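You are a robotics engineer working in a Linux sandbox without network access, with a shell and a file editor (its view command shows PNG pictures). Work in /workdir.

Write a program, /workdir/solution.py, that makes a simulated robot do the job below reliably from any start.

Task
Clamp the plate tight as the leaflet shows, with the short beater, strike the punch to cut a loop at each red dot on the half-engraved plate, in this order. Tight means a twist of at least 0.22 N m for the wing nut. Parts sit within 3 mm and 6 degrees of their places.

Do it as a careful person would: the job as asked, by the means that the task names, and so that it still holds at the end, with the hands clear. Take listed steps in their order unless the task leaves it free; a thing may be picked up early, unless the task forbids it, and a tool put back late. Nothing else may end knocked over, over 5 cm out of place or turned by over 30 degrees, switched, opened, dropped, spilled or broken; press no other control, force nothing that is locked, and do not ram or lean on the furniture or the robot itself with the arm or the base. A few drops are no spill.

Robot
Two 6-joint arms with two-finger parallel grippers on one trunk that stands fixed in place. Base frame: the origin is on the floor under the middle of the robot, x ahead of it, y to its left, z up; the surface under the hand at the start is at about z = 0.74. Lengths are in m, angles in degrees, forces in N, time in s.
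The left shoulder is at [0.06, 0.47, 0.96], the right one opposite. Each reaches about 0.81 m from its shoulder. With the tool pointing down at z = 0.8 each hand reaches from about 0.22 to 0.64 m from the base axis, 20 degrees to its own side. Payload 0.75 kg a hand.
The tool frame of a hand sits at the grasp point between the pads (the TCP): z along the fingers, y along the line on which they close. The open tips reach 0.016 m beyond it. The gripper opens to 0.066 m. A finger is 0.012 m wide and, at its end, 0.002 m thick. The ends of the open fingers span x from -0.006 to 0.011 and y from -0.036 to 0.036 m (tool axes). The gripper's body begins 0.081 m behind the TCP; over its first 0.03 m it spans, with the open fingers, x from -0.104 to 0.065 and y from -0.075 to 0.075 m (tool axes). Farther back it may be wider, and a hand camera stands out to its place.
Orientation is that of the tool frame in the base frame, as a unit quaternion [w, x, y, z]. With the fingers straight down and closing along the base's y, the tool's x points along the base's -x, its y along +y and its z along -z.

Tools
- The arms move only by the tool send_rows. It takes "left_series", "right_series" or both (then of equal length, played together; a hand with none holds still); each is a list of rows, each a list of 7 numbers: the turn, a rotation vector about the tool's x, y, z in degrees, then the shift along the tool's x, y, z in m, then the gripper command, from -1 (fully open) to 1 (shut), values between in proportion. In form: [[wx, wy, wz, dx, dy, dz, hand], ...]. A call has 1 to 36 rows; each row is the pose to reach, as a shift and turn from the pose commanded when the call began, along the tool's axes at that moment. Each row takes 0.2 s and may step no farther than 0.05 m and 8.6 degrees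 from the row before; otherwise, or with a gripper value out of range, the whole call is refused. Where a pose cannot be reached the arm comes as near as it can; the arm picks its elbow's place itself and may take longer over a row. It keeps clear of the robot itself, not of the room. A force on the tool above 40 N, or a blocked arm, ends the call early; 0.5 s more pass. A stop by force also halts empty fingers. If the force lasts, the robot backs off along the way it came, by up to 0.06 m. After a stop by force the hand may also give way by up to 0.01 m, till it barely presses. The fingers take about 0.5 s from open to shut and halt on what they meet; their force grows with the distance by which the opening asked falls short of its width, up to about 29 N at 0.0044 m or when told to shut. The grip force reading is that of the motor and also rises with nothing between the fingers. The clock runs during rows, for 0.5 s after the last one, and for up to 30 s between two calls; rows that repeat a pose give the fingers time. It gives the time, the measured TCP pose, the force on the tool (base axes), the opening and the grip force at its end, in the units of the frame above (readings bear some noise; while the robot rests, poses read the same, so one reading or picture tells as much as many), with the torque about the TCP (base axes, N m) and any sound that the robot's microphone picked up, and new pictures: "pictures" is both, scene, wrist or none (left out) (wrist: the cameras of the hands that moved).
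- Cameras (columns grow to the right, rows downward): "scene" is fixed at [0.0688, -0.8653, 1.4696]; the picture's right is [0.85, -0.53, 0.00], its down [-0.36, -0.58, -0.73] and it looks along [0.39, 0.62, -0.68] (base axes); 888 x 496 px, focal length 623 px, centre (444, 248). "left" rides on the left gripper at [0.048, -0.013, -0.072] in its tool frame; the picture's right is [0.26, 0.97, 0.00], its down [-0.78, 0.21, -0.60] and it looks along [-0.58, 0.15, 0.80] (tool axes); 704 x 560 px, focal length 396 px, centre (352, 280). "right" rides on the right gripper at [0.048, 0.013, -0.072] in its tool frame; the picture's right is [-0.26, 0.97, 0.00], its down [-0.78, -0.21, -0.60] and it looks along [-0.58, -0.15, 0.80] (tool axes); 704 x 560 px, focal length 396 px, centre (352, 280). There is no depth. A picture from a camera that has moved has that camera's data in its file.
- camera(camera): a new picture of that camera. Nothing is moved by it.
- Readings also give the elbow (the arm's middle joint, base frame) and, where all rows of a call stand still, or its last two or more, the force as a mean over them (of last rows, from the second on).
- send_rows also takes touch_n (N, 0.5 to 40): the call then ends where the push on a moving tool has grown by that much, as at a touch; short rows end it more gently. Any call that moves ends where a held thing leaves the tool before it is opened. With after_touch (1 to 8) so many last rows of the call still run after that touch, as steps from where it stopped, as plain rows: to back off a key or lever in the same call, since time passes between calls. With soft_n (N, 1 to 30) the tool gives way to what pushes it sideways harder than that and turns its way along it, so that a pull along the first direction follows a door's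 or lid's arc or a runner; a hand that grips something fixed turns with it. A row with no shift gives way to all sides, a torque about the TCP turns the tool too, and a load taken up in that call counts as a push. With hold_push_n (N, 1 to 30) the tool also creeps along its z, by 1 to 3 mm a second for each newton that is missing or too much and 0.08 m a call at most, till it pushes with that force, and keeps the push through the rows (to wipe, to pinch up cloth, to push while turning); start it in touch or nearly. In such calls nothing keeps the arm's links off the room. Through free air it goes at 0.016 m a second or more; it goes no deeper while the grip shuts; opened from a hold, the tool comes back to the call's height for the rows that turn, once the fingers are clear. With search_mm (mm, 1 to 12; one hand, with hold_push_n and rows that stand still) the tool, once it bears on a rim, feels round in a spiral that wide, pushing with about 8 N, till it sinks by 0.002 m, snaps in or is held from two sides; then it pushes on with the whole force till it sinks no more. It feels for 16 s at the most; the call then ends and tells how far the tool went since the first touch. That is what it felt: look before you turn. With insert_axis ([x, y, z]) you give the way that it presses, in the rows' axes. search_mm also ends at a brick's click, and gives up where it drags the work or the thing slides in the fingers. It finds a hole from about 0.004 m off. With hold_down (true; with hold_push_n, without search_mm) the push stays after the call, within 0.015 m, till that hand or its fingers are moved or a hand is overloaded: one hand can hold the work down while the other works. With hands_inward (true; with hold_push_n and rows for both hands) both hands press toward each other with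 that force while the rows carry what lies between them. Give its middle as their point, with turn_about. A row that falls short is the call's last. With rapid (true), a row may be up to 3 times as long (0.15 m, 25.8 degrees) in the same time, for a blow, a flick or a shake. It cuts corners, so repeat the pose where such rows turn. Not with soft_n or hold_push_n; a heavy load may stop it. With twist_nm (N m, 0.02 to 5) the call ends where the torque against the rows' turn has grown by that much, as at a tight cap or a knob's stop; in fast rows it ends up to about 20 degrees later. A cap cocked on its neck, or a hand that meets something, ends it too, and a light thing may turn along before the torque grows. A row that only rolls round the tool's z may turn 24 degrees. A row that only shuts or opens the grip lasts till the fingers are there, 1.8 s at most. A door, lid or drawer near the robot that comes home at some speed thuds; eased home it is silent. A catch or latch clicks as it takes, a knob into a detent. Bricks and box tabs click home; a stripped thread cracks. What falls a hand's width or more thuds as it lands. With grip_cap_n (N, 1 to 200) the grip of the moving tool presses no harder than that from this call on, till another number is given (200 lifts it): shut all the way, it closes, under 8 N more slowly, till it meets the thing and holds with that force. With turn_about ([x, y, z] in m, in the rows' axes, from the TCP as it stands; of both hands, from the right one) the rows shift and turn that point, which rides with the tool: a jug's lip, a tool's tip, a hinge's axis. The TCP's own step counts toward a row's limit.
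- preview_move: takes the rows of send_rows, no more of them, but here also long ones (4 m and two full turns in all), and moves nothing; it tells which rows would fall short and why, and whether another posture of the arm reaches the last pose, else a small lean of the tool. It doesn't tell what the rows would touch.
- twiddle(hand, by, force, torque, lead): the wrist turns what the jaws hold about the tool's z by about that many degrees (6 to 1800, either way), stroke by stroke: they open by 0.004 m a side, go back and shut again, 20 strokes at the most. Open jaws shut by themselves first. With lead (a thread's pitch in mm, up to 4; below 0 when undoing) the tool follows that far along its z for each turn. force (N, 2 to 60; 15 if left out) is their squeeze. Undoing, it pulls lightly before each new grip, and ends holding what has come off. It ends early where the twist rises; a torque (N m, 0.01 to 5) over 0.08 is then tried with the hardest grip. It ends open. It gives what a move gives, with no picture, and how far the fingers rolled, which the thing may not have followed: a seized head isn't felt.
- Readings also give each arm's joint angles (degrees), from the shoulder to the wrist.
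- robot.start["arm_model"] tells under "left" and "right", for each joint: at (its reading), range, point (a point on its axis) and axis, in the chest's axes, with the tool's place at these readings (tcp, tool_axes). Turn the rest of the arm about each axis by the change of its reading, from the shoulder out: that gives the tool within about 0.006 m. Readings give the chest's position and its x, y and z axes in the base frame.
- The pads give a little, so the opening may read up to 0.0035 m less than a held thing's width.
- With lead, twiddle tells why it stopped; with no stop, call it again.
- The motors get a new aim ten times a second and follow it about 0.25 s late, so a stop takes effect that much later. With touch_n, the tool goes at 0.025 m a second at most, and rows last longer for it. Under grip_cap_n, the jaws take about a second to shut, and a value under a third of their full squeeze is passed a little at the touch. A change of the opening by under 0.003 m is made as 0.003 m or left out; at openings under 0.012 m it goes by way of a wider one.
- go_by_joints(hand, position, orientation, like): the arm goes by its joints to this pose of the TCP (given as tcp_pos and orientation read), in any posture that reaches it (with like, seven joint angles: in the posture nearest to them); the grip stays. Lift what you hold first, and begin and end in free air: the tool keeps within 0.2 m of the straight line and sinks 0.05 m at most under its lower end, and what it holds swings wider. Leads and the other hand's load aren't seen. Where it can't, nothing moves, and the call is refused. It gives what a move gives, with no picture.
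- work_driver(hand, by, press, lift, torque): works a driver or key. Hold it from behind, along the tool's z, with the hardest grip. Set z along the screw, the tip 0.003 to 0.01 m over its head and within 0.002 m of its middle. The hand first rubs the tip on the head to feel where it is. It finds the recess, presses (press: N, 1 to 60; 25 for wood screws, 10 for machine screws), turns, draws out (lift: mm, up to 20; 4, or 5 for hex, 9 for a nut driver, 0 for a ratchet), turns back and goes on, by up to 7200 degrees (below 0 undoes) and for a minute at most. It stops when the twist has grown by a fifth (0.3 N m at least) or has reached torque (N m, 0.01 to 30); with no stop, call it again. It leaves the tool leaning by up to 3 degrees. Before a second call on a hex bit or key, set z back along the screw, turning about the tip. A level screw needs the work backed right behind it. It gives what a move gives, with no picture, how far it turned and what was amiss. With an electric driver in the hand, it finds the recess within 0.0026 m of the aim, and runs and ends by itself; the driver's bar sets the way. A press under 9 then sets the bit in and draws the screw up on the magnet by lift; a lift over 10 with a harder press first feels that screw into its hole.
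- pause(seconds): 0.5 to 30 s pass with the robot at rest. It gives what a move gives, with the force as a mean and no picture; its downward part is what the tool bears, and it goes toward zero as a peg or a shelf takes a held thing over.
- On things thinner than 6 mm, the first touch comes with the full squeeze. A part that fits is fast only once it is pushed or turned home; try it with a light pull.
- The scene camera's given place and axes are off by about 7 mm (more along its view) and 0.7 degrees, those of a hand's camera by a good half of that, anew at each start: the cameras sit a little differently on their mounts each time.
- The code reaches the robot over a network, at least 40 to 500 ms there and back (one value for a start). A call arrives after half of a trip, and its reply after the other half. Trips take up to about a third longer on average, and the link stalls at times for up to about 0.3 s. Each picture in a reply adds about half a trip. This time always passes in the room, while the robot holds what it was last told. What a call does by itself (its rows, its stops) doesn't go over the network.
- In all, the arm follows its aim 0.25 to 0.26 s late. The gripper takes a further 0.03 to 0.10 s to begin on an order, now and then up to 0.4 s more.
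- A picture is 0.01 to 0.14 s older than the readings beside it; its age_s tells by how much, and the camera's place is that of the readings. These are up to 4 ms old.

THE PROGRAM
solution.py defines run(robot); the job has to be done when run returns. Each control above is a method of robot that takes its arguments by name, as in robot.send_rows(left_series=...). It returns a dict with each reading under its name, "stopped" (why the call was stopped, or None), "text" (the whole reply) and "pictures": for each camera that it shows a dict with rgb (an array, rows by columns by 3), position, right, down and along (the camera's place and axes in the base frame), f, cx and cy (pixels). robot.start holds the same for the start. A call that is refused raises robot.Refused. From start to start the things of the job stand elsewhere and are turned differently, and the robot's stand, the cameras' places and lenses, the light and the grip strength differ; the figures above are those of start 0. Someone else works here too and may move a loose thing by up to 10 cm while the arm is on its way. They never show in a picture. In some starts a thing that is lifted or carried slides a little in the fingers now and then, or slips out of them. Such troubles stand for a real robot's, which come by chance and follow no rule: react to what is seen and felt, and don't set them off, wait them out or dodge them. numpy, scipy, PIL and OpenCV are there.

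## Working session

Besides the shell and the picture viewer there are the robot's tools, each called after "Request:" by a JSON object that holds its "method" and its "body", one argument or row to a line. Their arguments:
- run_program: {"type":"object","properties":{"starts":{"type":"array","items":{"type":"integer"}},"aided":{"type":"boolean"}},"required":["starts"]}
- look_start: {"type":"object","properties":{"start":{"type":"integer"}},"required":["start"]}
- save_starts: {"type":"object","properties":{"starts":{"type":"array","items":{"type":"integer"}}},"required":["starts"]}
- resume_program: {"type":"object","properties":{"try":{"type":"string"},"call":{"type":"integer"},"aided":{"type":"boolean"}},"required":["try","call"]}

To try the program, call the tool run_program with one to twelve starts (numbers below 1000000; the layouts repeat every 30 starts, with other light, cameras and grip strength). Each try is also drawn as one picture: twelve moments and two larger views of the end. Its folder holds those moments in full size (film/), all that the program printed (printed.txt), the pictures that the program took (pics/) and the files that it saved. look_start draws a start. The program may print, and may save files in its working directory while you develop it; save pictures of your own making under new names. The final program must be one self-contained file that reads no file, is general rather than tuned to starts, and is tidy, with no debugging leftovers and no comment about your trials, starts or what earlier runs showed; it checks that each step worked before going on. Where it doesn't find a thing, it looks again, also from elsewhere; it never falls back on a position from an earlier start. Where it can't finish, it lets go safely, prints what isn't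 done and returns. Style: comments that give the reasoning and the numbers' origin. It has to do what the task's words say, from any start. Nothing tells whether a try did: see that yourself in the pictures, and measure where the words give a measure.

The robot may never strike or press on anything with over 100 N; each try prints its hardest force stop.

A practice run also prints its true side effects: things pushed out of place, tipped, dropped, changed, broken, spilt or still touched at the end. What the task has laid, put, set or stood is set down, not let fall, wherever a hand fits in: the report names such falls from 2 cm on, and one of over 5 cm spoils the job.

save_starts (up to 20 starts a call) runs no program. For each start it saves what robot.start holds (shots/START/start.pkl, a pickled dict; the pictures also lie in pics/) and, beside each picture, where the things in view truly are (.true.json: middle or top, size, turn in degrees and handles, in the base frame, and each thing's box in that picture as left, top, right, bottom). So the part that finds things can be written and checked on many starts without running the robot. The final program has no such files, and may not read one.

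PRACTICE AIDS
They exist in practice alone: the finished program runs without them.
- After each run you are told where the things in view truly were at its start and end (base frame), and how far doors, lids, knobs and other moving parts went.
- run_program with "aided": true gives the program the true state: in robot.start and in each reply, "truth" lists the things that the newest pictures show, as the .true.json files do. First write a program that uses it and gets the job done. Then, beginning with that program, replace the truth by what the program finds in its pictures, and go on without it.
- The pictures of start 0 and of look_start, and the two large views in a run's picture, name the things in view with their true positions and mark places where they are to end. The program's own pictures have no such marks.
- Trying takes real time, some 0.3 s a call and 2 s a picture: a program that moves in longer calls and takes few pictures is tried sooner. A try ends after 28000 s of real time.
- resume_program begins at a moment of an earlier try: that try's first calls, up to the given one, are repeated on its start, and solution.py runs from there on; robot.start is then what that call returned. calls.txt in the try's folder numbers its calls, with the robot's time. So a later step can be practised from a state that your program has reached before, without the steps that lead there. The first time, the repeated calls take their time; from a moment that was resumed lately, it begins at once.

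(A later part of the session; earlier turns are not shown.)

```bash
cd /workdir; cat src/20_shapes.py; cat tmp/rv.py; cat src/dev_util.py; cat src/dev_r.py src/dev_p.py
```

```text
# ----------------------------------------------------------------------------------------------
# Shapes. Each thing is a few convex solids; they give its outline in a picture, what it hides
# and what a hand must keep clear of. Sizes are in mm, measured with the hand cameras.
# ----------------------------------------------------------------------------------------------

class Solid:
    def __init__(self, corners, contrast=None):
        """`contrast`: how it differs from its surroundings in (lightness, redness, yellowness)."""
        hull = ConvexHull(np.asarray(corners, float) * MM)
        self.corners = hull.points[np.sort(hull.vertices)]
        self.planes = hull.equations[np.unique(hull.equations.round(5), axis=0, return_index=True)[1]]
        self.contrast = contrast

    def depth(self, points):
        """Distance outside the solid (too small near its edges, which is the safe side)."""
        return (points @ self.planes[:, :3].T + self.planes[:, 3]).max(-1)

    def roof(self, T, x, y):
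        """Height of the solid's top over these places when it stands at T; zero beside it."""
        n = self.planes[:, :3] @ T[:3, :3].T
        n[abs(n[:, 2]) < 1e-6, 2] = 1e-6
        z = (n @ pos(T) - self.planes[:, 3] - x[..., None] * n[:, 0] - y[..., None] * n[:, 1]) / n[:, 2]
        top = z[..., n[:, 2] > 0].min(-1)
        return np.where(top >= z[..., n[:, 2] < 0].max(-1), top, 0)

    def hides(self, eye, points, margin):
        """Whether the solid, grown by a margin, lies between the eye and each point."""
        start = self.planes[:, :3] @ eye + self.planes[:, 3] - margin
        slope = (points - eye) @ self.planes[:, :3].T
        t = -start / np.where(abs(slope) < 1e-9, 1e-9, slope)
        enters = np.where(slope < -1e-9, t, 0).max(1)
        leaves = np.where(slope >= -1e-9, t, 1).min(1)
        return enters < np.minimum(leaves, 1)


def circle(radius, z, at=(0, 0), n=48):
    a = np.arange(n) * 2 * np.pi / n
    return np.c_[at[0] + radius * np.cos(a), at[1] + radius * np.sin(a), np.full(n, z)]


def lathe(profile, at=(0, 0), n=48):
    """Corners of a round solid from (radius, height) pairs."""
    return np.concatenate([circle(r, z, at, n) for r, z in profile])


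def box(x, y, z):
    return np.array([(a, b, c) for a in x for b in y for c in z], float)


class Rim:
    """A circular edge that is not on the outline: round a hole, or where two faces meet.

    `half` says where it shows, on the side "near" to the eye, "far" from it or "all" round;
    `facing` is the way (up 1, down -1) from which it can be seen at all.
    """

    def __init__(self, radius, z, half, contrast=None, at=(0, 0), facing=1):
        self.radius, self.half, self.contrast, self.facing = radius * MM, half, contrast, facing
        self.centre = np.array([at[0], at[1], z]) * MM


class Shape:
    def __init__(self, solids, rims=(), outlined=None, hollow=None, blur=1.2):
        """`outlined`: the solids whose outline is looked for; `hollow`: radius and floor of a hole;
        `blur`: pixels by which an edge may lie off the outline."""
        self.solids, self.rims, self.hollow, self.blur = list(solids), list(rims), hollow, blur
        self.outlined = self.solids if outlined is None else list(outlined)
        self.corners = np.concatenate([s.corners for s in self.solids])
        self.middle = (self.corners.min(0) + self.corners.max(0)) / 2
        self.radius = np.linalg.norm(self.corners - self.middle, axis=1).max()

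    def plain(self, blur):
        """The shape for views in which its colour is lost in shade or glare: any edge will do."""
        return Shape([Solid(solid.corners / MM) for solid in self.solids], blur=blur)


def cover(solid, step):
    """Points on a solid's surface, about `step` apart, its corners among them."""
    found = []
    for a, b, c in solid.corners[ConvexHull(solid.corners).simplices]:
        n = int(max(np.linalg.norm([a - b, b - c, c - a], axis=1)) / step * 1.5) + 1
        u, v = np.nonzero(np.add.outer(np.arange(n + 1), np.arange(n + 1)) <= n)
        found.append(a + np.outer(u / n, b - a) + np.outer(v / n, c - a))
    found = np.concatenate(found)
    return np.r_[solid.corners, found[np.unique(np.floor(found / step), axis=0, return_index=True)[1]]]


# Contrasts of the materials against the grey table and the brown block.
GOLD, BLUE, BROWN, PALE = (0.25, 0, 0.8), (0, -0.6, -0.6), (0, 1.5, 0), (1, 0, 0)
STEEL_ON_WOOD, TEAL = (0.15, -1.2, 0), (0, -1, 0)

# The block's frame is at the middle of its top, with x towards the stud farthest from the robot.
BLOCK_HEIGHT, BLOCK_RADIUS = 30, 151.4
STUD_CIRCLE, STUD_HEIGHT, SOCKET_CIRCLE, SOCKET_HEIGHT, SCREW_CIRCLE = 108, 68.4, 135, 9.5, 125
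STATIONS = (0, 120, -120)


def polar(radius, degrees):
    return radius * np.array([np.cos(np.radians(degrees)), np.sin(np.radians(degrees))])


def block_shape(stud_contrast):
    slab = Solid(lathe([(BLOCK_RADIUS, -BLOCK_HEIGHT), (BLOCK_RADIUS, -1)], n=72))
    seen = [Solid(lathe([(53.4, 0), (53.4, 4.7)], n=72), PALE)]
    dark = tuple(-np.array(PALE))
    rims = [Rim(BLOCK_RADIUS, -1, "far", BROWN), Rim(25.5, 5.3, "near", dark), Rim(25.5, 0, "far", dark)]
    for a in STATIONS:
        seen.append(Solid(lathe([(12.6, 0), (12.6, SOCKET_HEIGHT)], polar(SOCKET_CIRCLE, a)), (0.4, 0, 0.6)))
        seen.append(Solid(lathe([(3.85, 0), (3.85, STUD_HEIGHT - 1), (2.9, STUD_HEIGHT)],
                                polar(STUD_CIRCLE, a), 24), stud_contrast))
        rims.append(Rim(5.5, 0.5, "all", (0.5, -1, 0), polar(SCREW_CIRCLE, a + 60)))
    return Shape([slab] + seen, rims, outlined=seen)


BLOCK = block_shape(STEEL_ON_WOOD)
BLOCK_CLOSE = block_shape(None)                 # seen from low down, a stud has anything behind it


def turned_shape(radius, height, chamfer):
    """A steel cylinder. Its colour is the table's, but the top's chamfer always shows."""
    profile = [(radius - chamfer, 0), (radius, chamfer), (radius, height - chamfer), (radius - chamfer, height)]
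    return Shape([Solid(lathe(profile))],
                 [Rim(radius, height - chamfer, "near", PALE), Rim(radius, chamfer, "near", PALE, facing=-1)],
                 blur=1.9)


def beater_section(x, half_width, height, radius, inset=0):
    """Corners of a cut across the beater: a box with round edges."""
    return np.concatenate([circle(radius - inset, x, (y, z), 12)[:, [2, 0, 1]]
                           for y in (radius - half_width, half_width - radius) for z in (radius, height - radius)])


# Every part's frame is at the middle of its foot, with z up as it sits in the finished job.
ANVIL = turned_shape(25, 18, 1)
POST = turned_shape(9, 40, 1)
RING = Shape([Solid(lathe([(70.4, 0), (72, 1.6), (72, 16.4), (70.4, 18)], n=72), BROWN)],
             [Rim(54.5, 16.4, "near", (0, -1.5, 0)), Rim(54.5, 1.6, "far", (0, -1.5, 0))], hollow=(54.5, 0))
DOT_CIRCLE, DOT_ANGLES, PLATE_FLOOR = 52, (154, 180, 206), 9
DOTS = np.array([[*polar(DOT_CIRCLE, a), PLATE_FLOOR] for a in DOT_ANGLES]) * MM
PLATE = Shape([Solid(lathe([(74, 0), (80, 8), (85.5, 26), (84, 28)], n=72))],
              [Rim(85.1, 26.4, "all", (0.7, 0, 0.6)), Rim(82.6, 26.4, "all", (-0.7, 0, -0.3))]
              + [Rim(3, PLATE_FLOOR, "all", (0, 1, -0.5), polar(DOT_CIRCLE, a)) for a in DOT_ANGLES],
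              outlined=[], hollow=(77, PLATE_FLOOR))
STRAP = Shape([Solid(box((-34, 34), (-9, 9), (0, 12)), BLUE)],
              [Rim(4.5, 12, "all", (-1, 0, 0)), Rim(4.5, 0, "all", (-1, 0, 0), facing=-1)])
WING_OUTLINE = ((6.8, 2.5), (16.2, 6.4), (20.8, 14), (20.2, 21.7), (19.2, 24.2), (15.9, 25.5), (12, 24.6), (6.9, 11))
NUT = Shape([Solid(lathe([(9.7, 0), (7.8, 10.8)], n=32), GOLD)]
            + [Solid([(s * x, y, z) for x, z in WING_OUTLINE for y in (-2.3, 2.3)], GOLD) for s in (1, -1)])
BEATER = Shape([Solid(np.concatenate([beater_section(*s) for s in sections]), BROWN) for sections in (
    ((125, 27.3, 44.3, 10, 5.5), (123.3, 27.3, 44.3, 10, 1.7), (119, 27.3, 44.3, 10), (68, 26.5, 43.3, 10),
     (-64, 15.9, 31, 7.5)),
    ((-63, 15.9, 31, 7.5), (-122, 15.8, 28.5, 7.5), (-125, 15.8, 28.5, 7.5, 2)))], blur=2)
PUNCH = Shape([Solid(lathe([(1, 10), (3.7, 21), (4.7, 30), (5.45, 46), (6.7, 97)], n=24), TEAL),
               Solid(lathe([(6.7, 97), (8.1, 113), (8.2, 117), (6.2, 119.3), (3, 120)], n=24)),
               Solid(lathe([(0.3, 0), (1, 10)], n=24))], blur=1.6)
STAND = Shape([Solid(lathe([(30, 0), (32, 2), (32, 40), (30, 42)]), (0, 0.6, 0.8))])
PUNCH_IN_STAND = 6 * MM                         # the floor of the stand's hole
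LEAFLET = Shape([Solid([(x, y, z) for y in (-210, 210) for x, z in ((0, 0), (0, 8), (110, 265), (193, 0))], PALE)])

# The hand in tool axes. A finger is a wedge that thickens from its tip; it is given for a shut
# hand and moves out by half the opening. The slim one is what the hand's own camera sees of it.
PAD_X, MAX_OPENING = 2.8 * MM, 0.066
FINGER_END = np.array([7.8, 0, 16]) * MM        # the corner on the camera's side, which is the lower one
FINGER = Solid(np.concatenate([box((2.8 - w, 2.8 + w), y, (z,)) for w, y, z in (
    (5, (0, 2), 16), (11, (0, 10), 0), (24, (3.5, 26), -30), (31, (5, 38), -46), (24, (7, 40), -66))]))
SLIM_FINGER = Solid(np.r_[box((-2.0, 7.7), (0, 2.1), (16,)), box((-28.5, 34.2), (7.0,), (-60,)),
                          box((-18, 23.6), (33.3,), (-60,))], (-1, 0, 0))
FINGER_EDGES = (((16.3, 18.9, -25), (7.9, 2.5, 15)), ((6.7, 0.07, 16), (-1, -0.05, 15.7)),
                ((-2.4, 0.05, 14.7), (-16.3, 3.8, -25)))
HAND_BODY = [Solid(box((-26, 22), (-88, 88), (-93, -64))),                        # rail
             Solid(np.r_[box((20, 66), (-25, 25), (-86, -72)), box((40, 62), (-22, 22), (-64,))]),  # camera
             Solid(np.r_[box((-126, -40), (-38, 38), (-130, -108)), box((-116, -96), (-38, 38), (-88,))]),
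             Solid(box((-42, 32), (-36, 36), (-215, -92)))]                        # motor and wrist

# The robot's own deck and turrets (base frame), as near as it lets a hand come to them.
TRUNK = Shape([Solid(box((0, 175), (-700, 700), (700, 833)))]
              + [Solid(lathe([(112, 700), (112, 990)], at[:2] / MM, 24)) for at in SHOULDER.values()])


def both_fingers(opening):
    return [flip @ shift(0, opening / 2, 0) for flip in (np.eye(4), np.diag([1, -1, 1, 1.0]))]


def arm_shapes(side, q, opening):
    """Forearm, hand and fingers as (shape, pose) pairs."""
    frames = links(side, q)
    return ([(Shape([Solid(lathe([(45, 0), (45, 330)], n=8))]), frames[2]), (Shape(HAND_BODY), frames[5])]
            + [(Shape([FINGER]), frames[5] @ T) for T in both_fingers(opening)])
from sol import *
import glob,json,sys,os
def run_dir(r): 
    r=str(r); return glob.glob('/workdir/runs/%03d_start'%int(r.split(':')[0])+(r.split(':')[1] if ':' in r else '*'))[0]
def state(r,name): return load_state(None,run_dir(r)+'/state_%s.pkl'%name)
def pics(r): return sorted(f[:-5] for f in glob.glob(run_dir(r)+'/pics/*.json') if 'scene' not in f and 'true' not in f)
def pic_view(shop,f,opening=.066):
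    j=json.load(open(f+'.json')); side=f.split('_')[-1]; a=shop.arms[side]
    C=shift(j['position']); C[:3,:3]=Rotation.from_matrix(np.array([j[k] for k in('right','down','along')]).T).as_matrix()
    a.motors=ik(side,C@inv(a.nominal_mount)); a.opening=opening; j['rgb']=cv2.imread(f+'.png')[:,:,::-1]
    return View(a,j)


import pickle
np.set_printoptions(linewidth=200, suppress=True, precision=2)
def draw(view, things, scale=1, crop=None, size=None):
    """things: list of (shape, T). returns BGR image"""
    im = np.clip(view.image, 0, 255).astype(np.uint8)[:, :, ::-1].copy()
    o = np.zeros(2)
    if crop is not None:
        c = view.project(np.asarray(crop[0], float)[None])[0]; w = int(crop[1] * view.f / np.linalg.norm(crop[0] - pos(view.camera)))
        o = np.clip(np.round(c - w), -5000, 5000); M = np.float32([[1, 0, -o[0]], [0, 1, -o[1]]]); im = cv2.warpAffine(im, M, (2 * w, 2 * w))
        scale = (size or 400) / (2 * w)
    im = cv2.resize(im, None, fx=scale, fy=scale, interpolation=cv2.INTER_CUBIC if scale > 1 else cv2.INTER_AREA)
    for shape, T in things:
        P, n, c = outline(view, shape, T, 4.0)
        if not len(P): continue
        W = apply(T, P); hid = view.hidden(W)
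        for uv, h in zip(view.project(W), hid):
            x = ((uv - o + .5) * scale - .5) * 16
            if abs(x).max() < 1e6: cv2.circle(im, (int(x[0]), int(x[1])), 14, (0, 0, 255) if h else (0, 255, 0), -1, cv2.LINE_AA, 4)
    return im
def mont(ims, cols, scale=1.0):
    ims = [cv2.resize(i, None, fx=scale, fy=scale, interpolation=cv2.INTER_AREA) for i in ims]
    h = max(i.shape[0] for i in ims); w = max(i.shape[1] for i in ims); rows = (len(ims) + cols - 1) // cols
    M = np.zeros((rows * h, cols * w, 3), np.uint8)
    for k, i in enumerate(ims): M[k // cols * h:k // cols * h + i.shape[0], k % cols * w:k % cols * w + i.shape[1]] = i
    return M
class FakeArm:
    pass
def pack(v):
    return dict(side=v.arm.side, motors=v.motors, opening=v.opening, rgb=v.rgb, f=v.f, c=v.centre, offsets=v.arm.offsets.copy(), mount=v.arm.mount.copy())
def unpack(d, cal=None):
    a = FakeArm(); a.side, a.motors, a.opening = d['side'], d['motors'], d['opening']
    a.offsets, a.mount = (d['offsets'], d['mount']) if cal is None else cal[d['side']]
    return View(a, dict(rgb=d['rgb'], f=d['f'], cx=d['c'][0] + .5, cy=d['c'][1] + .5))
_vinit = View.__init__
def _init(self, arm, picture):
    _vinit(self, arm, picture); self.rgb = picture['rgb']
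View.__init__ = _init
NAMES={'round anvil':('anvil',ANVIL),'leather ring':('ring',RING),'half-engraved plate':('plate',PLATE),'heel post':('post',POST),'clamp strap':('strap',STRAP),'wing nut':('nut',NUT),'short beater':('beater',BEATER),'teal punch':('punch',PUNCH),'punch stand':('stand',STAND),'leaflet':('leaflet',LEAFLET)}
def truth_pose(t):
    n,sh=NAMES[t['name']]
    return n,sh,shift(t['centre'])@turn(2,t['yaw']+(90 if n in('plate','leaflet') else 0))@turn(0,t['tilt'] if n!='punch' else 0)@shift(-sh.middle)
DBG={'n':0,'calls':0}; SEEN=set()
class Counting:
    def __init__(s,r): s.r=r
    def __getattr__(s,n):
        a=getattr(s.r,n)
        if n in('send_rows','go_by_joints','camera','pause','twiddle','preview_move'):
            def f(**k):
                DBG['calls']+=1; r=a(**k); DBG['t']=r.get('time_s',0) if isinstance(r,dict) else 0
                for l in r.get('text','').split('\n'):
                    if 'sound' in l.lower() or 'hear' in l.lower(): LOG('SOUND '+l)
                    elif not l.startswith(('time_s','left','right','chest')) and l.strip() not in ('','done','Done.'):
                        key=''.join(c for c in l if c.isalpha())
                        if key not in SEEN or 'short' in l or 'reach' in l: LOG('TEXT '+l)
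                        SEEN.add(key)
                return r
            return f
        return a
def dbg(tag,*a):
    out=[tag]; view=None; th=None; things=[]
    for x in a:
        if isinstance(x,View): view=x
        elif isinstance(x,Thing): th=x; out.append(x.name)
        elif isinstance(x,tuple) and isinstance(x[-1],Fit): out.append('m%.2f/%d'%(x[1].match,x[1].count)); things.append((x[0],x[1].pose))
        elif isinstance(x,Fit):
            out.append('m%.2f/%d'%(x.match,x.count)); things.append((BLOCK if things or th is None else th.shape,x.pose))
            if len(things)==1 and th is not None and tag=='take': out.append(str(((pos(x.pose)-pos(th.pose))*1e3).round(1)))
        elif isinstance(x,float): out.append('%.4g'%x)
        else: out.append(str(x))
    if view is not None:
        DBG['n']+=1; out.append('#%d'%DBG['n']); cv2.imwrite('d%03d.jpg'%DBG['n'],draw(view,things),[1,88])
    LOG(' '.join(out))
def LOG(s):
    with open('log.txt','a') as f: f.write('[%d %.0fs] %s\n'%(DBG['calls'],DBG.get('t',0),s))
def save_state(shop,name):
    rs=[(a,a.robot) for a in shop.arms.values()]
    for a,r in rs: a.robot=None
    import io
    pickle.dump((shop_state(shop),dict(DBG)),open('state_%s.pkl'%name,'wb'))
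    for a,r in rs: a.robot=r
    LOG('STATE %s at call %d'%(name,DBG['calls']))
def shop_state(shop):
    arms={s:{k:v for k,v in a.__dict__.items() if k not in('view','reply','robot','hold')} for s,a in shop.arms.items()}
    for s,a in shop.arms.items(): arms[s]['held']=a.hold and (shop.things.index(a.hold.thing),a.hold.grip)
    c=shop.calibration
    return dict(arms=arms,views={s:pack(a.view) for s,a in shop.arms.items()},cal={k:v for k,v in c.__dict__.items() if k!='arms'},things=[(t.name,t.pose,t.placed) for t in shop.things])
SHAPES={n:s for n,s in NAMES.values()}
def load_state(robot,path):
    st,d=pickle.load(open(path,'rb')); DBG.update(d); shop=Shop.__new__(Shop); shop.arms={}
    for s,v in st['arms'].items():
        a=Arm.__new__(Arm); a.adrift=False; a.__dict__.update(v); a.robot=robot; a.hold=None; a.view=unpack(st['views'][s]); a.view.arm=a; shop.arms[s]=a
    shop.calibration=Calibration(shop.arms); shop.calibration.__dict__.update(st['cal']); shop.rng=np.random.default_rng(0); shop.things=[]; shop.in_the_way=[]; shop.waiting=None
    for n,T,p in st['things']:
        t=Thing(n,SHAPES[n],T); t.placed=p; shop.things.append(t)
    for a in shop.arms.values():
        if getattr(a,'held',None): t=shop.things[a.held[0]]; a.hold=Hold(shop,a,t,KINDS[t.name],a.held[1])
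    return shop
def dev_places(shop):
    places=leaflet_places()
    for p in places:
        for t in shop.things:
            if t.name==p.name and t.placed and np.linalg.norm(pos(shop.block@p.pose)-pos(t.pose))<.02: p.thing=t
    return places
def tru(shop,a,name,near=None):
    out=[]
    for t in a.reply.get('truth',[]):
        if NAMES.get(t['name'],[0])[0]==name and (near is None or np.linalg.norm(t['centre']-near)<.04):
            out.append('%s y%s t%s'%((apply(inv(shop.block),np.array([t['centre']]))[0]*1e3).round(1),t['yaw'],t['tilt']))
    return ' '.join(out)

import traceback
_run,_fit,_tight,_fe,_let=run,fit_part,tighten_clamp,fetch_early,let_go
EXPERIMENT=False; WINDINGS=[]; _wi=Winding.__init__
def _w(s,*a): _wi(s,*a); WINDINGS.append(s)
Winding.__init__=_w
def fetch_early(shop,p): save_state(shop,'cal'); _fe(shop,p); save_state(shop,'fetched')
def fit_part(shop,p):
    _fit(shop,p); save_state(shop,'p%d'%(sum(t.placed for t in shop.things)-1))
def tighten_clamp(shop,n): _tight(shop,n); save_state(shop,'tight')
def let_go(shop):
    save_state(shop,'last')
    if not any(a.hold for a in shop.arms.values()) and all(t.placed for t in shop.named('nut')):
        L=shop.arms['left']; L.open_to(MAX_OPENING); dbg('end',*shop.peek(L,apply(shop.named('plate')[0].pose,DOTS)[1],.2))
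        if EXPERIMENT and 'truth' in L.reply and len(WINDINGS)==3:
            dbg('straps',tru(shop,L,'strap'))
            for w in WINDINGS[:2]:
                w.sight(); dbg('before',tru(shop,w.arm,'strap',w.nut.middle))
                w.under.pose=w.under.pose@turn(2,skew_of(shop,w.under)+5); straighten(shop,w.under); w.sight(); dbg('after',w.stroke()); w.arm.rise(.03); w.sight()
    _let(shop)
def run(robot):
    try: _run(Counting(robot))
    except Exception: LOG(traceback.format_exc()); raise

import traceback,os
def run(robot):
    try:
        robot=Counting(robot)
        shop=load_state(robot,'/workdir/runs/071_start143/state_p5.pkl')
        for a in shop.arms.values(): a.read(robot.start); a.rebase(a.reported,a.motors); a.open_to(0)
        places=dev_places(shop)
        t=min(shop.named('strap'),key=lambda t:np.linalg.norm(t.middle-[.328,-.2,.746])) 
        dbg('straps',[s.middle for s in shop.named('strap')])
        import sys
        tr=[x['centre'] for x in robot.start.get('truth',[]) if 'strap' in x['name']]
        left=[shop.block@np.array([41.6e-3,-206.4e-3,0,1]),shop.block@np.array([122.6e-3,-210.4e-3,0,1])]
        t=max(shop.named('strap'),key=lambda t:min(np.linalg.norm(t.middle[:2]-l[:2]) for l in left))
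        t.pose=shift(.40,-.05,.86)
        shop.find_again(t); dbg('found',t.middle,t.pose[2,:3])
        for k in range(4):
            if abs(t.pose[2,2])>.5: break
            fetch(shop,t); dbg('now',t.middle,t.pose[2,:3],tru(shop,shop.arms['left'],'strap'))
    except Exception: LOG(traceback.format_exc()); raise
```

```bash
cd /workdir; cat src/80_screw.py
```

```text
# ----------------------------------------------------------------------------------------------
# Turning the wing nuts. An upright hand takes a nut by the tips of its wings and rolls it half a
# turn at a time. Over the far stud the hand has to slant, and a slanted hand can swing only a
# quarter turn round the stud; so there it takes the nut by its tips and by one wing in turn.
# ----------------------------------------------------------------------------------------------

RUN_DOWN = 2150                                 # degrees from where a nut hangs to where it meets the strap
# The twist reading that leaves 0.22 N m well behind. An upright hand's is good to 0.08 N m; in a
# slanted hand's, the friction of all joints adds up to 0.2.
TIGHT_UPRIGHT, TIGHT_SLANTED = 0.33, 0.48
# A spot of the nut (toward the hand, up), the spot of the pads that goes there (tool x, z), the opening
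# that is asked and the openings of a good grip; all in mm.
NutGrip = namedtuple("NutGrip", "spot pad asked fits")
# The tips span 40.6 mm. Asking 5 mm less gives the full squeeze; but should they slip, the fingers
# do not close past the wings, which would wedge the nut loose again.
TIPS_UPRIGHT = NutGrip((0, 19), (0, 8), 35.5, (33, 44))
TIPS_SLANTED = NutGrip((0, 21.5), (0, 5), 35.5, (33, 44))
WING = NutGrip((13, 20), (0, 11), 0, (1.5, 8))  # 12 mm of lever, so 0.25 N m pry weak fingers open
HUB = NutGrip((0, 11), (9, 8), 0, (1.5, 22))    # both wings lie between the pads: thrice the lever, but 20 degrees of play
CLEAR_OF_NUT, HOVER = 58 * MM, 14 * MM
ROLL = np.array([0, 0, 0, 0, 0, 1.0])
STRAP_END = Kind("strap", STRAP, 0, 18, [(pinch((-28, 0, 8), 0, p, 11), steep(p)) for p in PITCHES], HALF_TURN)


def skew_of(shop, place):
    return wrap(heading((inv(shop.block @ place.pose) @ place.thing.pose)[:3, 0]), 180)


def straighten(shop, place):
    """Turns a strap back that has swung round its stud: the fingers shut on one of its ends,
    square to how it should lie, and give it time to follow if the nut bears on it."""
    strap, kind = place.thing, STRAP_END

    def back():
        return about(pos(strap.pose), turn(2, -np.clip(skew_of(shop, place), -10, 10)))

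    square = back()
    station = Station(kind, square @ strap.pose, shop.terrain(strap), (kind.width, kind.wide))
    move = Move(kind, station, station)
    dbg("straighten", move.side, move.cost, skew_of(shop, place) + STRAP_SKEW, angle_between((move.start @ move.grip)[:3, 2], -EZ))
    arm = shop.arms[move.side]
    tool = approach(shop, arm, strap, inv(square) @ move.start @ move.grip, kind.wide) if np.isfinite(move.cost) else None
    if tool is not None:
        arm.descend(arm.line_up(back() @ tool, 7 * MM))
        arm.set_grip(0)
        dbg("squeeze", arm.opening, skew_of(shop, place) + STRAP_SKEW, tru(shop, arm, 'strap', strap.middle))
        arm.send([arm.command] * 30)
        dbg("squeezed", arm.opening, arm.look(), tru(shop, arm, 'strap', strap.middle))
        arm.set_grip(kind.wide)
        arm.rise(0.04)


class Winding:
    """Works one nut. The hand's `angle` round the stud is zero when it points away from its shoulder."""

    def __init__(self, shop, nut, under):
        """`under`: the place of the strap that the nut bears on."""
        self.shop, self.nut, self.under = shop, nut, under
        self.stud, self.wings = pos(nut.pose)[:2], heading(nut.pose[:3, 0])
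        self.turned, self.gap = 0.0, np.inf     # degrees gone, and the height over the strap as last seen
        self.idle = []                          # angles and twists read while the nut ran free
        self.bears, self.fixes = False, 0       # whether a grip has given way; how often the strap was straightened
        side = nearest_side(nut.middle)
        self.arm, self.outward = shop.arms[side], heading(nut.middle - SHOULDER[side])
        # The least slant that keeps elbow and wrist well bent. `share` of a stroke is made by swinging
        # round the stud and the rest by rolling, which tips the fingers but needs no reach.
        for self.span, self.share, self.slant in itertools.chain(
                itertools.product([180], [0], range(0, 13, 2)),
                itertools.product([90], (1, 0.9, 0.8, 0.7, 0.6), range(20, 54, 2))):
            self.tips = self.grip = TIPS_SLANTED if self.share else TIPS_UPRIGHT
            q = ik(side, self.pose(np.array([0, self.span / 2])))
            if q[:, 2].min() > 34 and q[:, 4].min() > 19:
                dbg("winding", side, self.span, self.share, self.slant)
                return
        raise Failed("no hand reaches a nut to turn it")

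    @property
    def foot(self):
        return self.shop.block[2, 3] + np.interp(self.turned, [0, RUN_DOWN], [NUT_LOOSE, STRAP_TOP]) * MM

    @property
    def angle(self):
        return wrap(heading(self.arm.tool[:3, 1]) - 90 - self.outward)

    def pose(self, angle):
        """The tool's pose in the present grip."""
        (out, up), (side, depth) = np.array([self.grip.spot, self.grip.pad]) * MM
        swing = self.share * np.clip(angle, -45, 45)
        rest = np.radians(angle - swing)
        roll = np.degrees(np.arctan2(np.sin(rest), np.cos(rest) * np.cos(np.radians(self.slant))))
        return (shift(*self.stud, self.foot + up) @ shift(*-polar(out, self.outward + angle), 0)
                @ pointing(self.outward + swing, self.slant) @ turn(2, -roll) @ shift(-side, 0, -depth))

    def arc(self, first, last, up=0.0):
        """Postures from one angle to another, both included."""
        angles = np.linspace(first, last, 2 + int(abs(first - last) * self.share / 7.6))
        return [posture(self.arm.side, shift(up * EZ) @ self.pose(angle), self.arm.q) for angle in angles]

    def roll(self, degrees):
        self.arm.ease([self.arm.aim - ROLL * degrees], 0.055)

    def miss(self, angle):
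        """How far the pads are from where they should be."""
        return pos((self.arm.tool - self.pose(angle)) @ shift(0.01 * EZ))

    def glance(self):
        """Sees where the nut is for this arm and how its wings stand; tells whether it is seen."""
        nut, view, fits = self.nut, self.arm.look(), []
        guess = shift(*self.stud, self.foot) @ turn(2, self.wings)
        for lag in (0, 25, -25, 50, 75, 100, -50):
            fits.append(fit_shape([view], NUT, guess @ turn(2, lag), freedom([2.5] * 3, [1, 1, 15]),
                                  (22, 14, 8, 5, 3, 3), self.shop.solids(nut.middle, nut)))
            if fits[-1].match > 0.7:
                break
        fit = max(fits, key=lambda fit: fit.match)
        lag = wrap(heading(fit.pose[:3, 0]) - self.wings - 40, 180) + 40
        dbg("glance", nut, view, fit, (pos(fit.pose) - pos(guess)) * 1e3, "lag %.0f" % lag, tru(self.shop, self.arm, 'nut', nut.middle), tru(self.shop, self.arm, 'strap', nut.middle))
        if fit.match > 0.45:
            self.stud, self.wings = pos(fit.pose)[:2], self.wings + lag
            self.turned = self.turned and max(self.turned - lag, 0)
            self.gap = fit.pose[2, 3] - self.shop.block[2, 3] - STRAP_TOP * MM
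            nut.pose = shift(*pos(nut.pose)[:2], self.foot) @ turn(2, self.wings)
            strap = self.under.thing
            below = fit_shape([view], STRAP, shift(*self.stud - pos(strap.pose)[:2], 0) @ strap.pose,
                              freedom([1.5] * 3, [0.5, 0.5, 6]), (18, 11, 7, 4, 3, 3), self.shop.solids(nut.middle, strap))
            dbg("strap", strap, below, wrap(heading((inv(self.shop.block @ self.under.pose) @ below.pose)[:3, 0]), 180) + STRAP_SKEW, np.degrees(np.sqrt(inv(below.information)[5, 5])) if below.match else 0)
            if below.match > 0.5:
                strap.pose = strap.pose @ turn(2, heading((inv(strap.pose) @ below.pose)[:3, 0]))
        return fit.match > 0.45

    def sight(self):
        """Comes to the nut from anywhere."""
        shop, arm, terrain = self.shop, self.arm, self.shop.terrain()
        arm.open_to(MAX_OPENING)
        for angle in (20, -25, 45):
            shop.travel(arm, lookout(shop, arm, self.nut, self.pose(angle), terrain), terrain)
            if self.glance():
                return
        raise Moved(self.nut)

    def choose(self):
        """Picks the grip that suits the wings; gives the angles at which the stroke begins and ends."""
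        wings = self.wings - self.outward
        # For the last strokes the tips are taken askew, so that the squeeze helps the turn.
        lead = 15 * (self.turned > RUN_DOWN - self.span)
        if not self.share:
            return wrap(wings - 110, 180) + 20 + lead, -90
        # To hand the nut over from one strong grip to the other, the hand rolls on past the ends of its swing.
        swing = 45 * self.share
        last, play = (-swing - 32, 33) if self.bears else (-45, 8)
        wings = (wings - last - play) % 180 + last + play
        if wings < 53:
            self.grip = HUB if self.bears else WING
            return min(wings, 45), last
        self.grip = self.tips
        return min(wings - 90 + lead, swing + 17 if lead else 45), -45

    def state(self, angle):
        a = self.arm; M = np.array(a.reply[a.side + '_ft_torque'])
        return '%s %.0f w %.1f G %.0f Mz %.2f miss %s dq %s' % ({WING: 'WING', HUB: 'HUB'}.get(self.grip, 'tips'), angle, a.opening * 1e3, a.reply[a.side + '_grasp_force'], M[2], (self.miss(angle) * 1e3).round(1), a.q - a.aim)

    def take(self):
        """Swings back and takes the nut; gives the angles for the stroke, or None if that went amiss."""
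        arm, (start, last) = self.arm, self.choose()
        arm.open_to(CLEAR_OF_NUT)
        if self.share or abs(self.miss(self.angle)).max() > 4 * MM:
            # Coming down to the hover leaves the shoulder's friction taken up for the last bit.
            arm.follow(self.arc(self.angle, start, HOVER + 8 * MM) + [arm.dipped(self.arc(start, start)[0], -HOVER)], 0.03)
        else:
            self.roll(start - self.angle)
        dbg("hover", self.state(start))
        if not self.glance():
            return self.sight()
        start, last = self.choose()
        if abs(start - self.angle) > 30:
            return None
        if abs(self.miss(start)).max() > 2.5 * MM:
            arm.descend(arm.line_up(self.pose(start), HOVER - 2 * MM, 0.01 * EZ, 1.5 * MM), speed=0.006)
        elif abs(start - self.angle) > 3:
            self.roll(start - self.angle)
        if abs(self.miss(start)).max() > 4 * MM:
            dbg("MISS", self.state(start))
            return None
        arm.set_grip(self.grip.asked * MM)
        dbg("grip", self.state(start))
        if self.grip.fits[0] < arm.opening / MM < self.grip.fits[1]:
            return start, last
        return arm.set_grip(CLEAR_OF_NUT)

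    def twist(self, angle):
        """The twist on the nut: the reading, less what the joints' friction gave at this angle before."""
        reading = self.arm.reply[self.arm.side + "_ft_torque"][2]
        angles, readings = np.array(self.idle or [(0, reading)]).T
        weights = np.exp(-0.5 * ((angles - angle) / 8) ** 2) + 1e-3
        if self.turned < RUN_DOWN - self.span - 50 and reading < TIGHT_UPRIGHT:
            self.idle.append((angle, reading))
        return reading - np.average(readings, weights=weights)

    def stroke(self, start, last):
        """Turns the nut as far as the hand goes, or till it resists. Tells whether two of three
        readings in a row showed it tight, and whether the grip gave way."""
        arm, angle, up = self.arm, start, 0.0
        twists, openings, tight, gave = [0.0, 0.0], [arm.opening], False, False
        try:
            while angle > last and not (tight or gave):
                # Till it has caught the thread, the nut is kept down so that it stays on its stud.
                loose, late = self.turned < 200, self.turned + start - angle > RUN_DOWN - 30
                # Once it bears, the twist grows by 0.004 N m a degree, and the strap creeps as long as that lasts.
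                step = min(12 if late else 16 if loose or self.share else 31, angle - last)
                if self.share:
                    # A hand that sagged as it swings would come to bear on the strap.
                    up = -3 * MM if loose else np.clip(up - 0.6 * self.miss(angle)[2], -2 * MM, 6 * MM)
                    arm.ease(self.arc(angle, angle - step, up)[1:], 0.02)
                else:
                    self.roll(-step)
                angle -= step
                twists.append(self.twist(angle))
                openings.append(arm.opening)
                tight = np.median(twists[-3:]) > (TIGHT_SLANTED if self.share else TIGHT_UPRIGHT)
                gave = (arm.opening < max(openings) - 1.5 * MM if self.grip is self.tips else
                        arm.opening > min(openings) + (3 if self.grip is HUB else 1.5) * MM)
                if self.miss(angle)[2] * (1 if loose else -1) > 5.5 * MM:
                    break
        except Lost:
            gave = True
        self.wings, self.turned = self.wings - start + self.angle, self.turned + start - self.angle
        if self.turned > RUN_DOWN - 30:
            with contextlib.suppress(Lost):
                arm.relax()
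        # Round the hub the fingers are low, and opened wide they might strike the strap.
        with contextlib.suppress(Lost):
            arm.set_grip(arm.opening + 7 * MM if self.grip is HUB else CLEAR_OF_NUT)
        dbg("stroke", int(self.turned), tight, gave, np.array(twists[2:]), *([(np.array(openings) * 1e3).round(1)] if self.turned > RUN_DOWN else []))
        return tight, gave

    def mind_strap(self, skew, play):
        """Straightens the strap if it lies more than `play` degrees off that skew; tells whether it had to."""
        if abs(skew_of(self.shop, self.under) + STRAP_SKEW - skew) < play + 0.3 * self.fixes:
            return False
        self.fixes += 1
        self.arm.rise(0.03)
        straighten(self.shop, self.under)
        self.sight()
        return True

    def advance(self):
        """Makes a stroke; tells whether the nut is tight. It also is when it no longer follows a strong
        grip: with the weakest squeeze, 21 N, the tips give 0.35 N m and the hub more."""
        angles = self.take()
        if angles is None:
            return False
        before, (tight, gave) = self.turned, self.stroke(*angles)
        if self.turned < RUN_DOWN and not (tight or gave or self.grip is HUB):
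            return False
        tried = gave if self.grip is HUB else self.grip is self.tips and self.turned - before > 20
        self.arm.rise(0.03)
        self.sight()
        # Seen from close by, a nut looks up to 2.5 mm higher than it is.
        down = self.turned > RUN_DOWN - 300 and self.gap < 4 * MM
        self.bears |= down and gave
        dbg("advance", tight, tried, self.turned - before, self.gap * 1e3)
        return down and (tight or tried and self.turned - before < 8)

    def wind(self, tighten):
        """Runs the nut down till it is just short of the strap, or tightens it."""
        done = False
        self.sight()
        for _ in range(60):
            if not tighten and self.turned > RUN_DOWN - 200:
                return self.arm.rise(0.03)
            try:
                if not done:
                    self.mind_strap(STRAP_SKEW, 2.3 if tighten and self.turned < RUN_DOWN - 50 else 10)
                    done = self.advance()
                elif not self.mind_strap(0, 4):
                    return
            except (Lost, Stopped) as trouble:
                if isinstance(trouble, Moved) and trouble.thing is self.nut:
                    raise
                self.arm.open_to(CLEAR_OF_NUT)
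                get_clear(self.shop, trouble)
                self.sight()
        raise Failed("a nut does not get tight")


def tighten_clamp(shop, places):
    """All nuts are run down before any is tightened, so that the plate is not tipped."""
    straps, nuts = ([place for place in places if place.name == name] for name in ("strap", "nut"))
    windings = {place: Winding(shop, place.thing, under) for place, under in zip(nuts, straps)}
    steps = [(place, False) for place in nuts[::-1]] + [(place, True) for place in nuts]
    for attempt in range(len(steps) + 3):
        place, tight = steps[0]
        try:
            windings[place].wind(tight)
            steps.pop(0)
        except Moved as trouble:                # it has come off its stud
            recover(shop, place.thing, trouble)
            place.thing.placed = False
            fit_part(shop, place)
            windings[place] = Winding(shop, place.thing, windings[place].under)
        if not steps:
            return
    raise Failed("a nut keeps coming off its stud")
```

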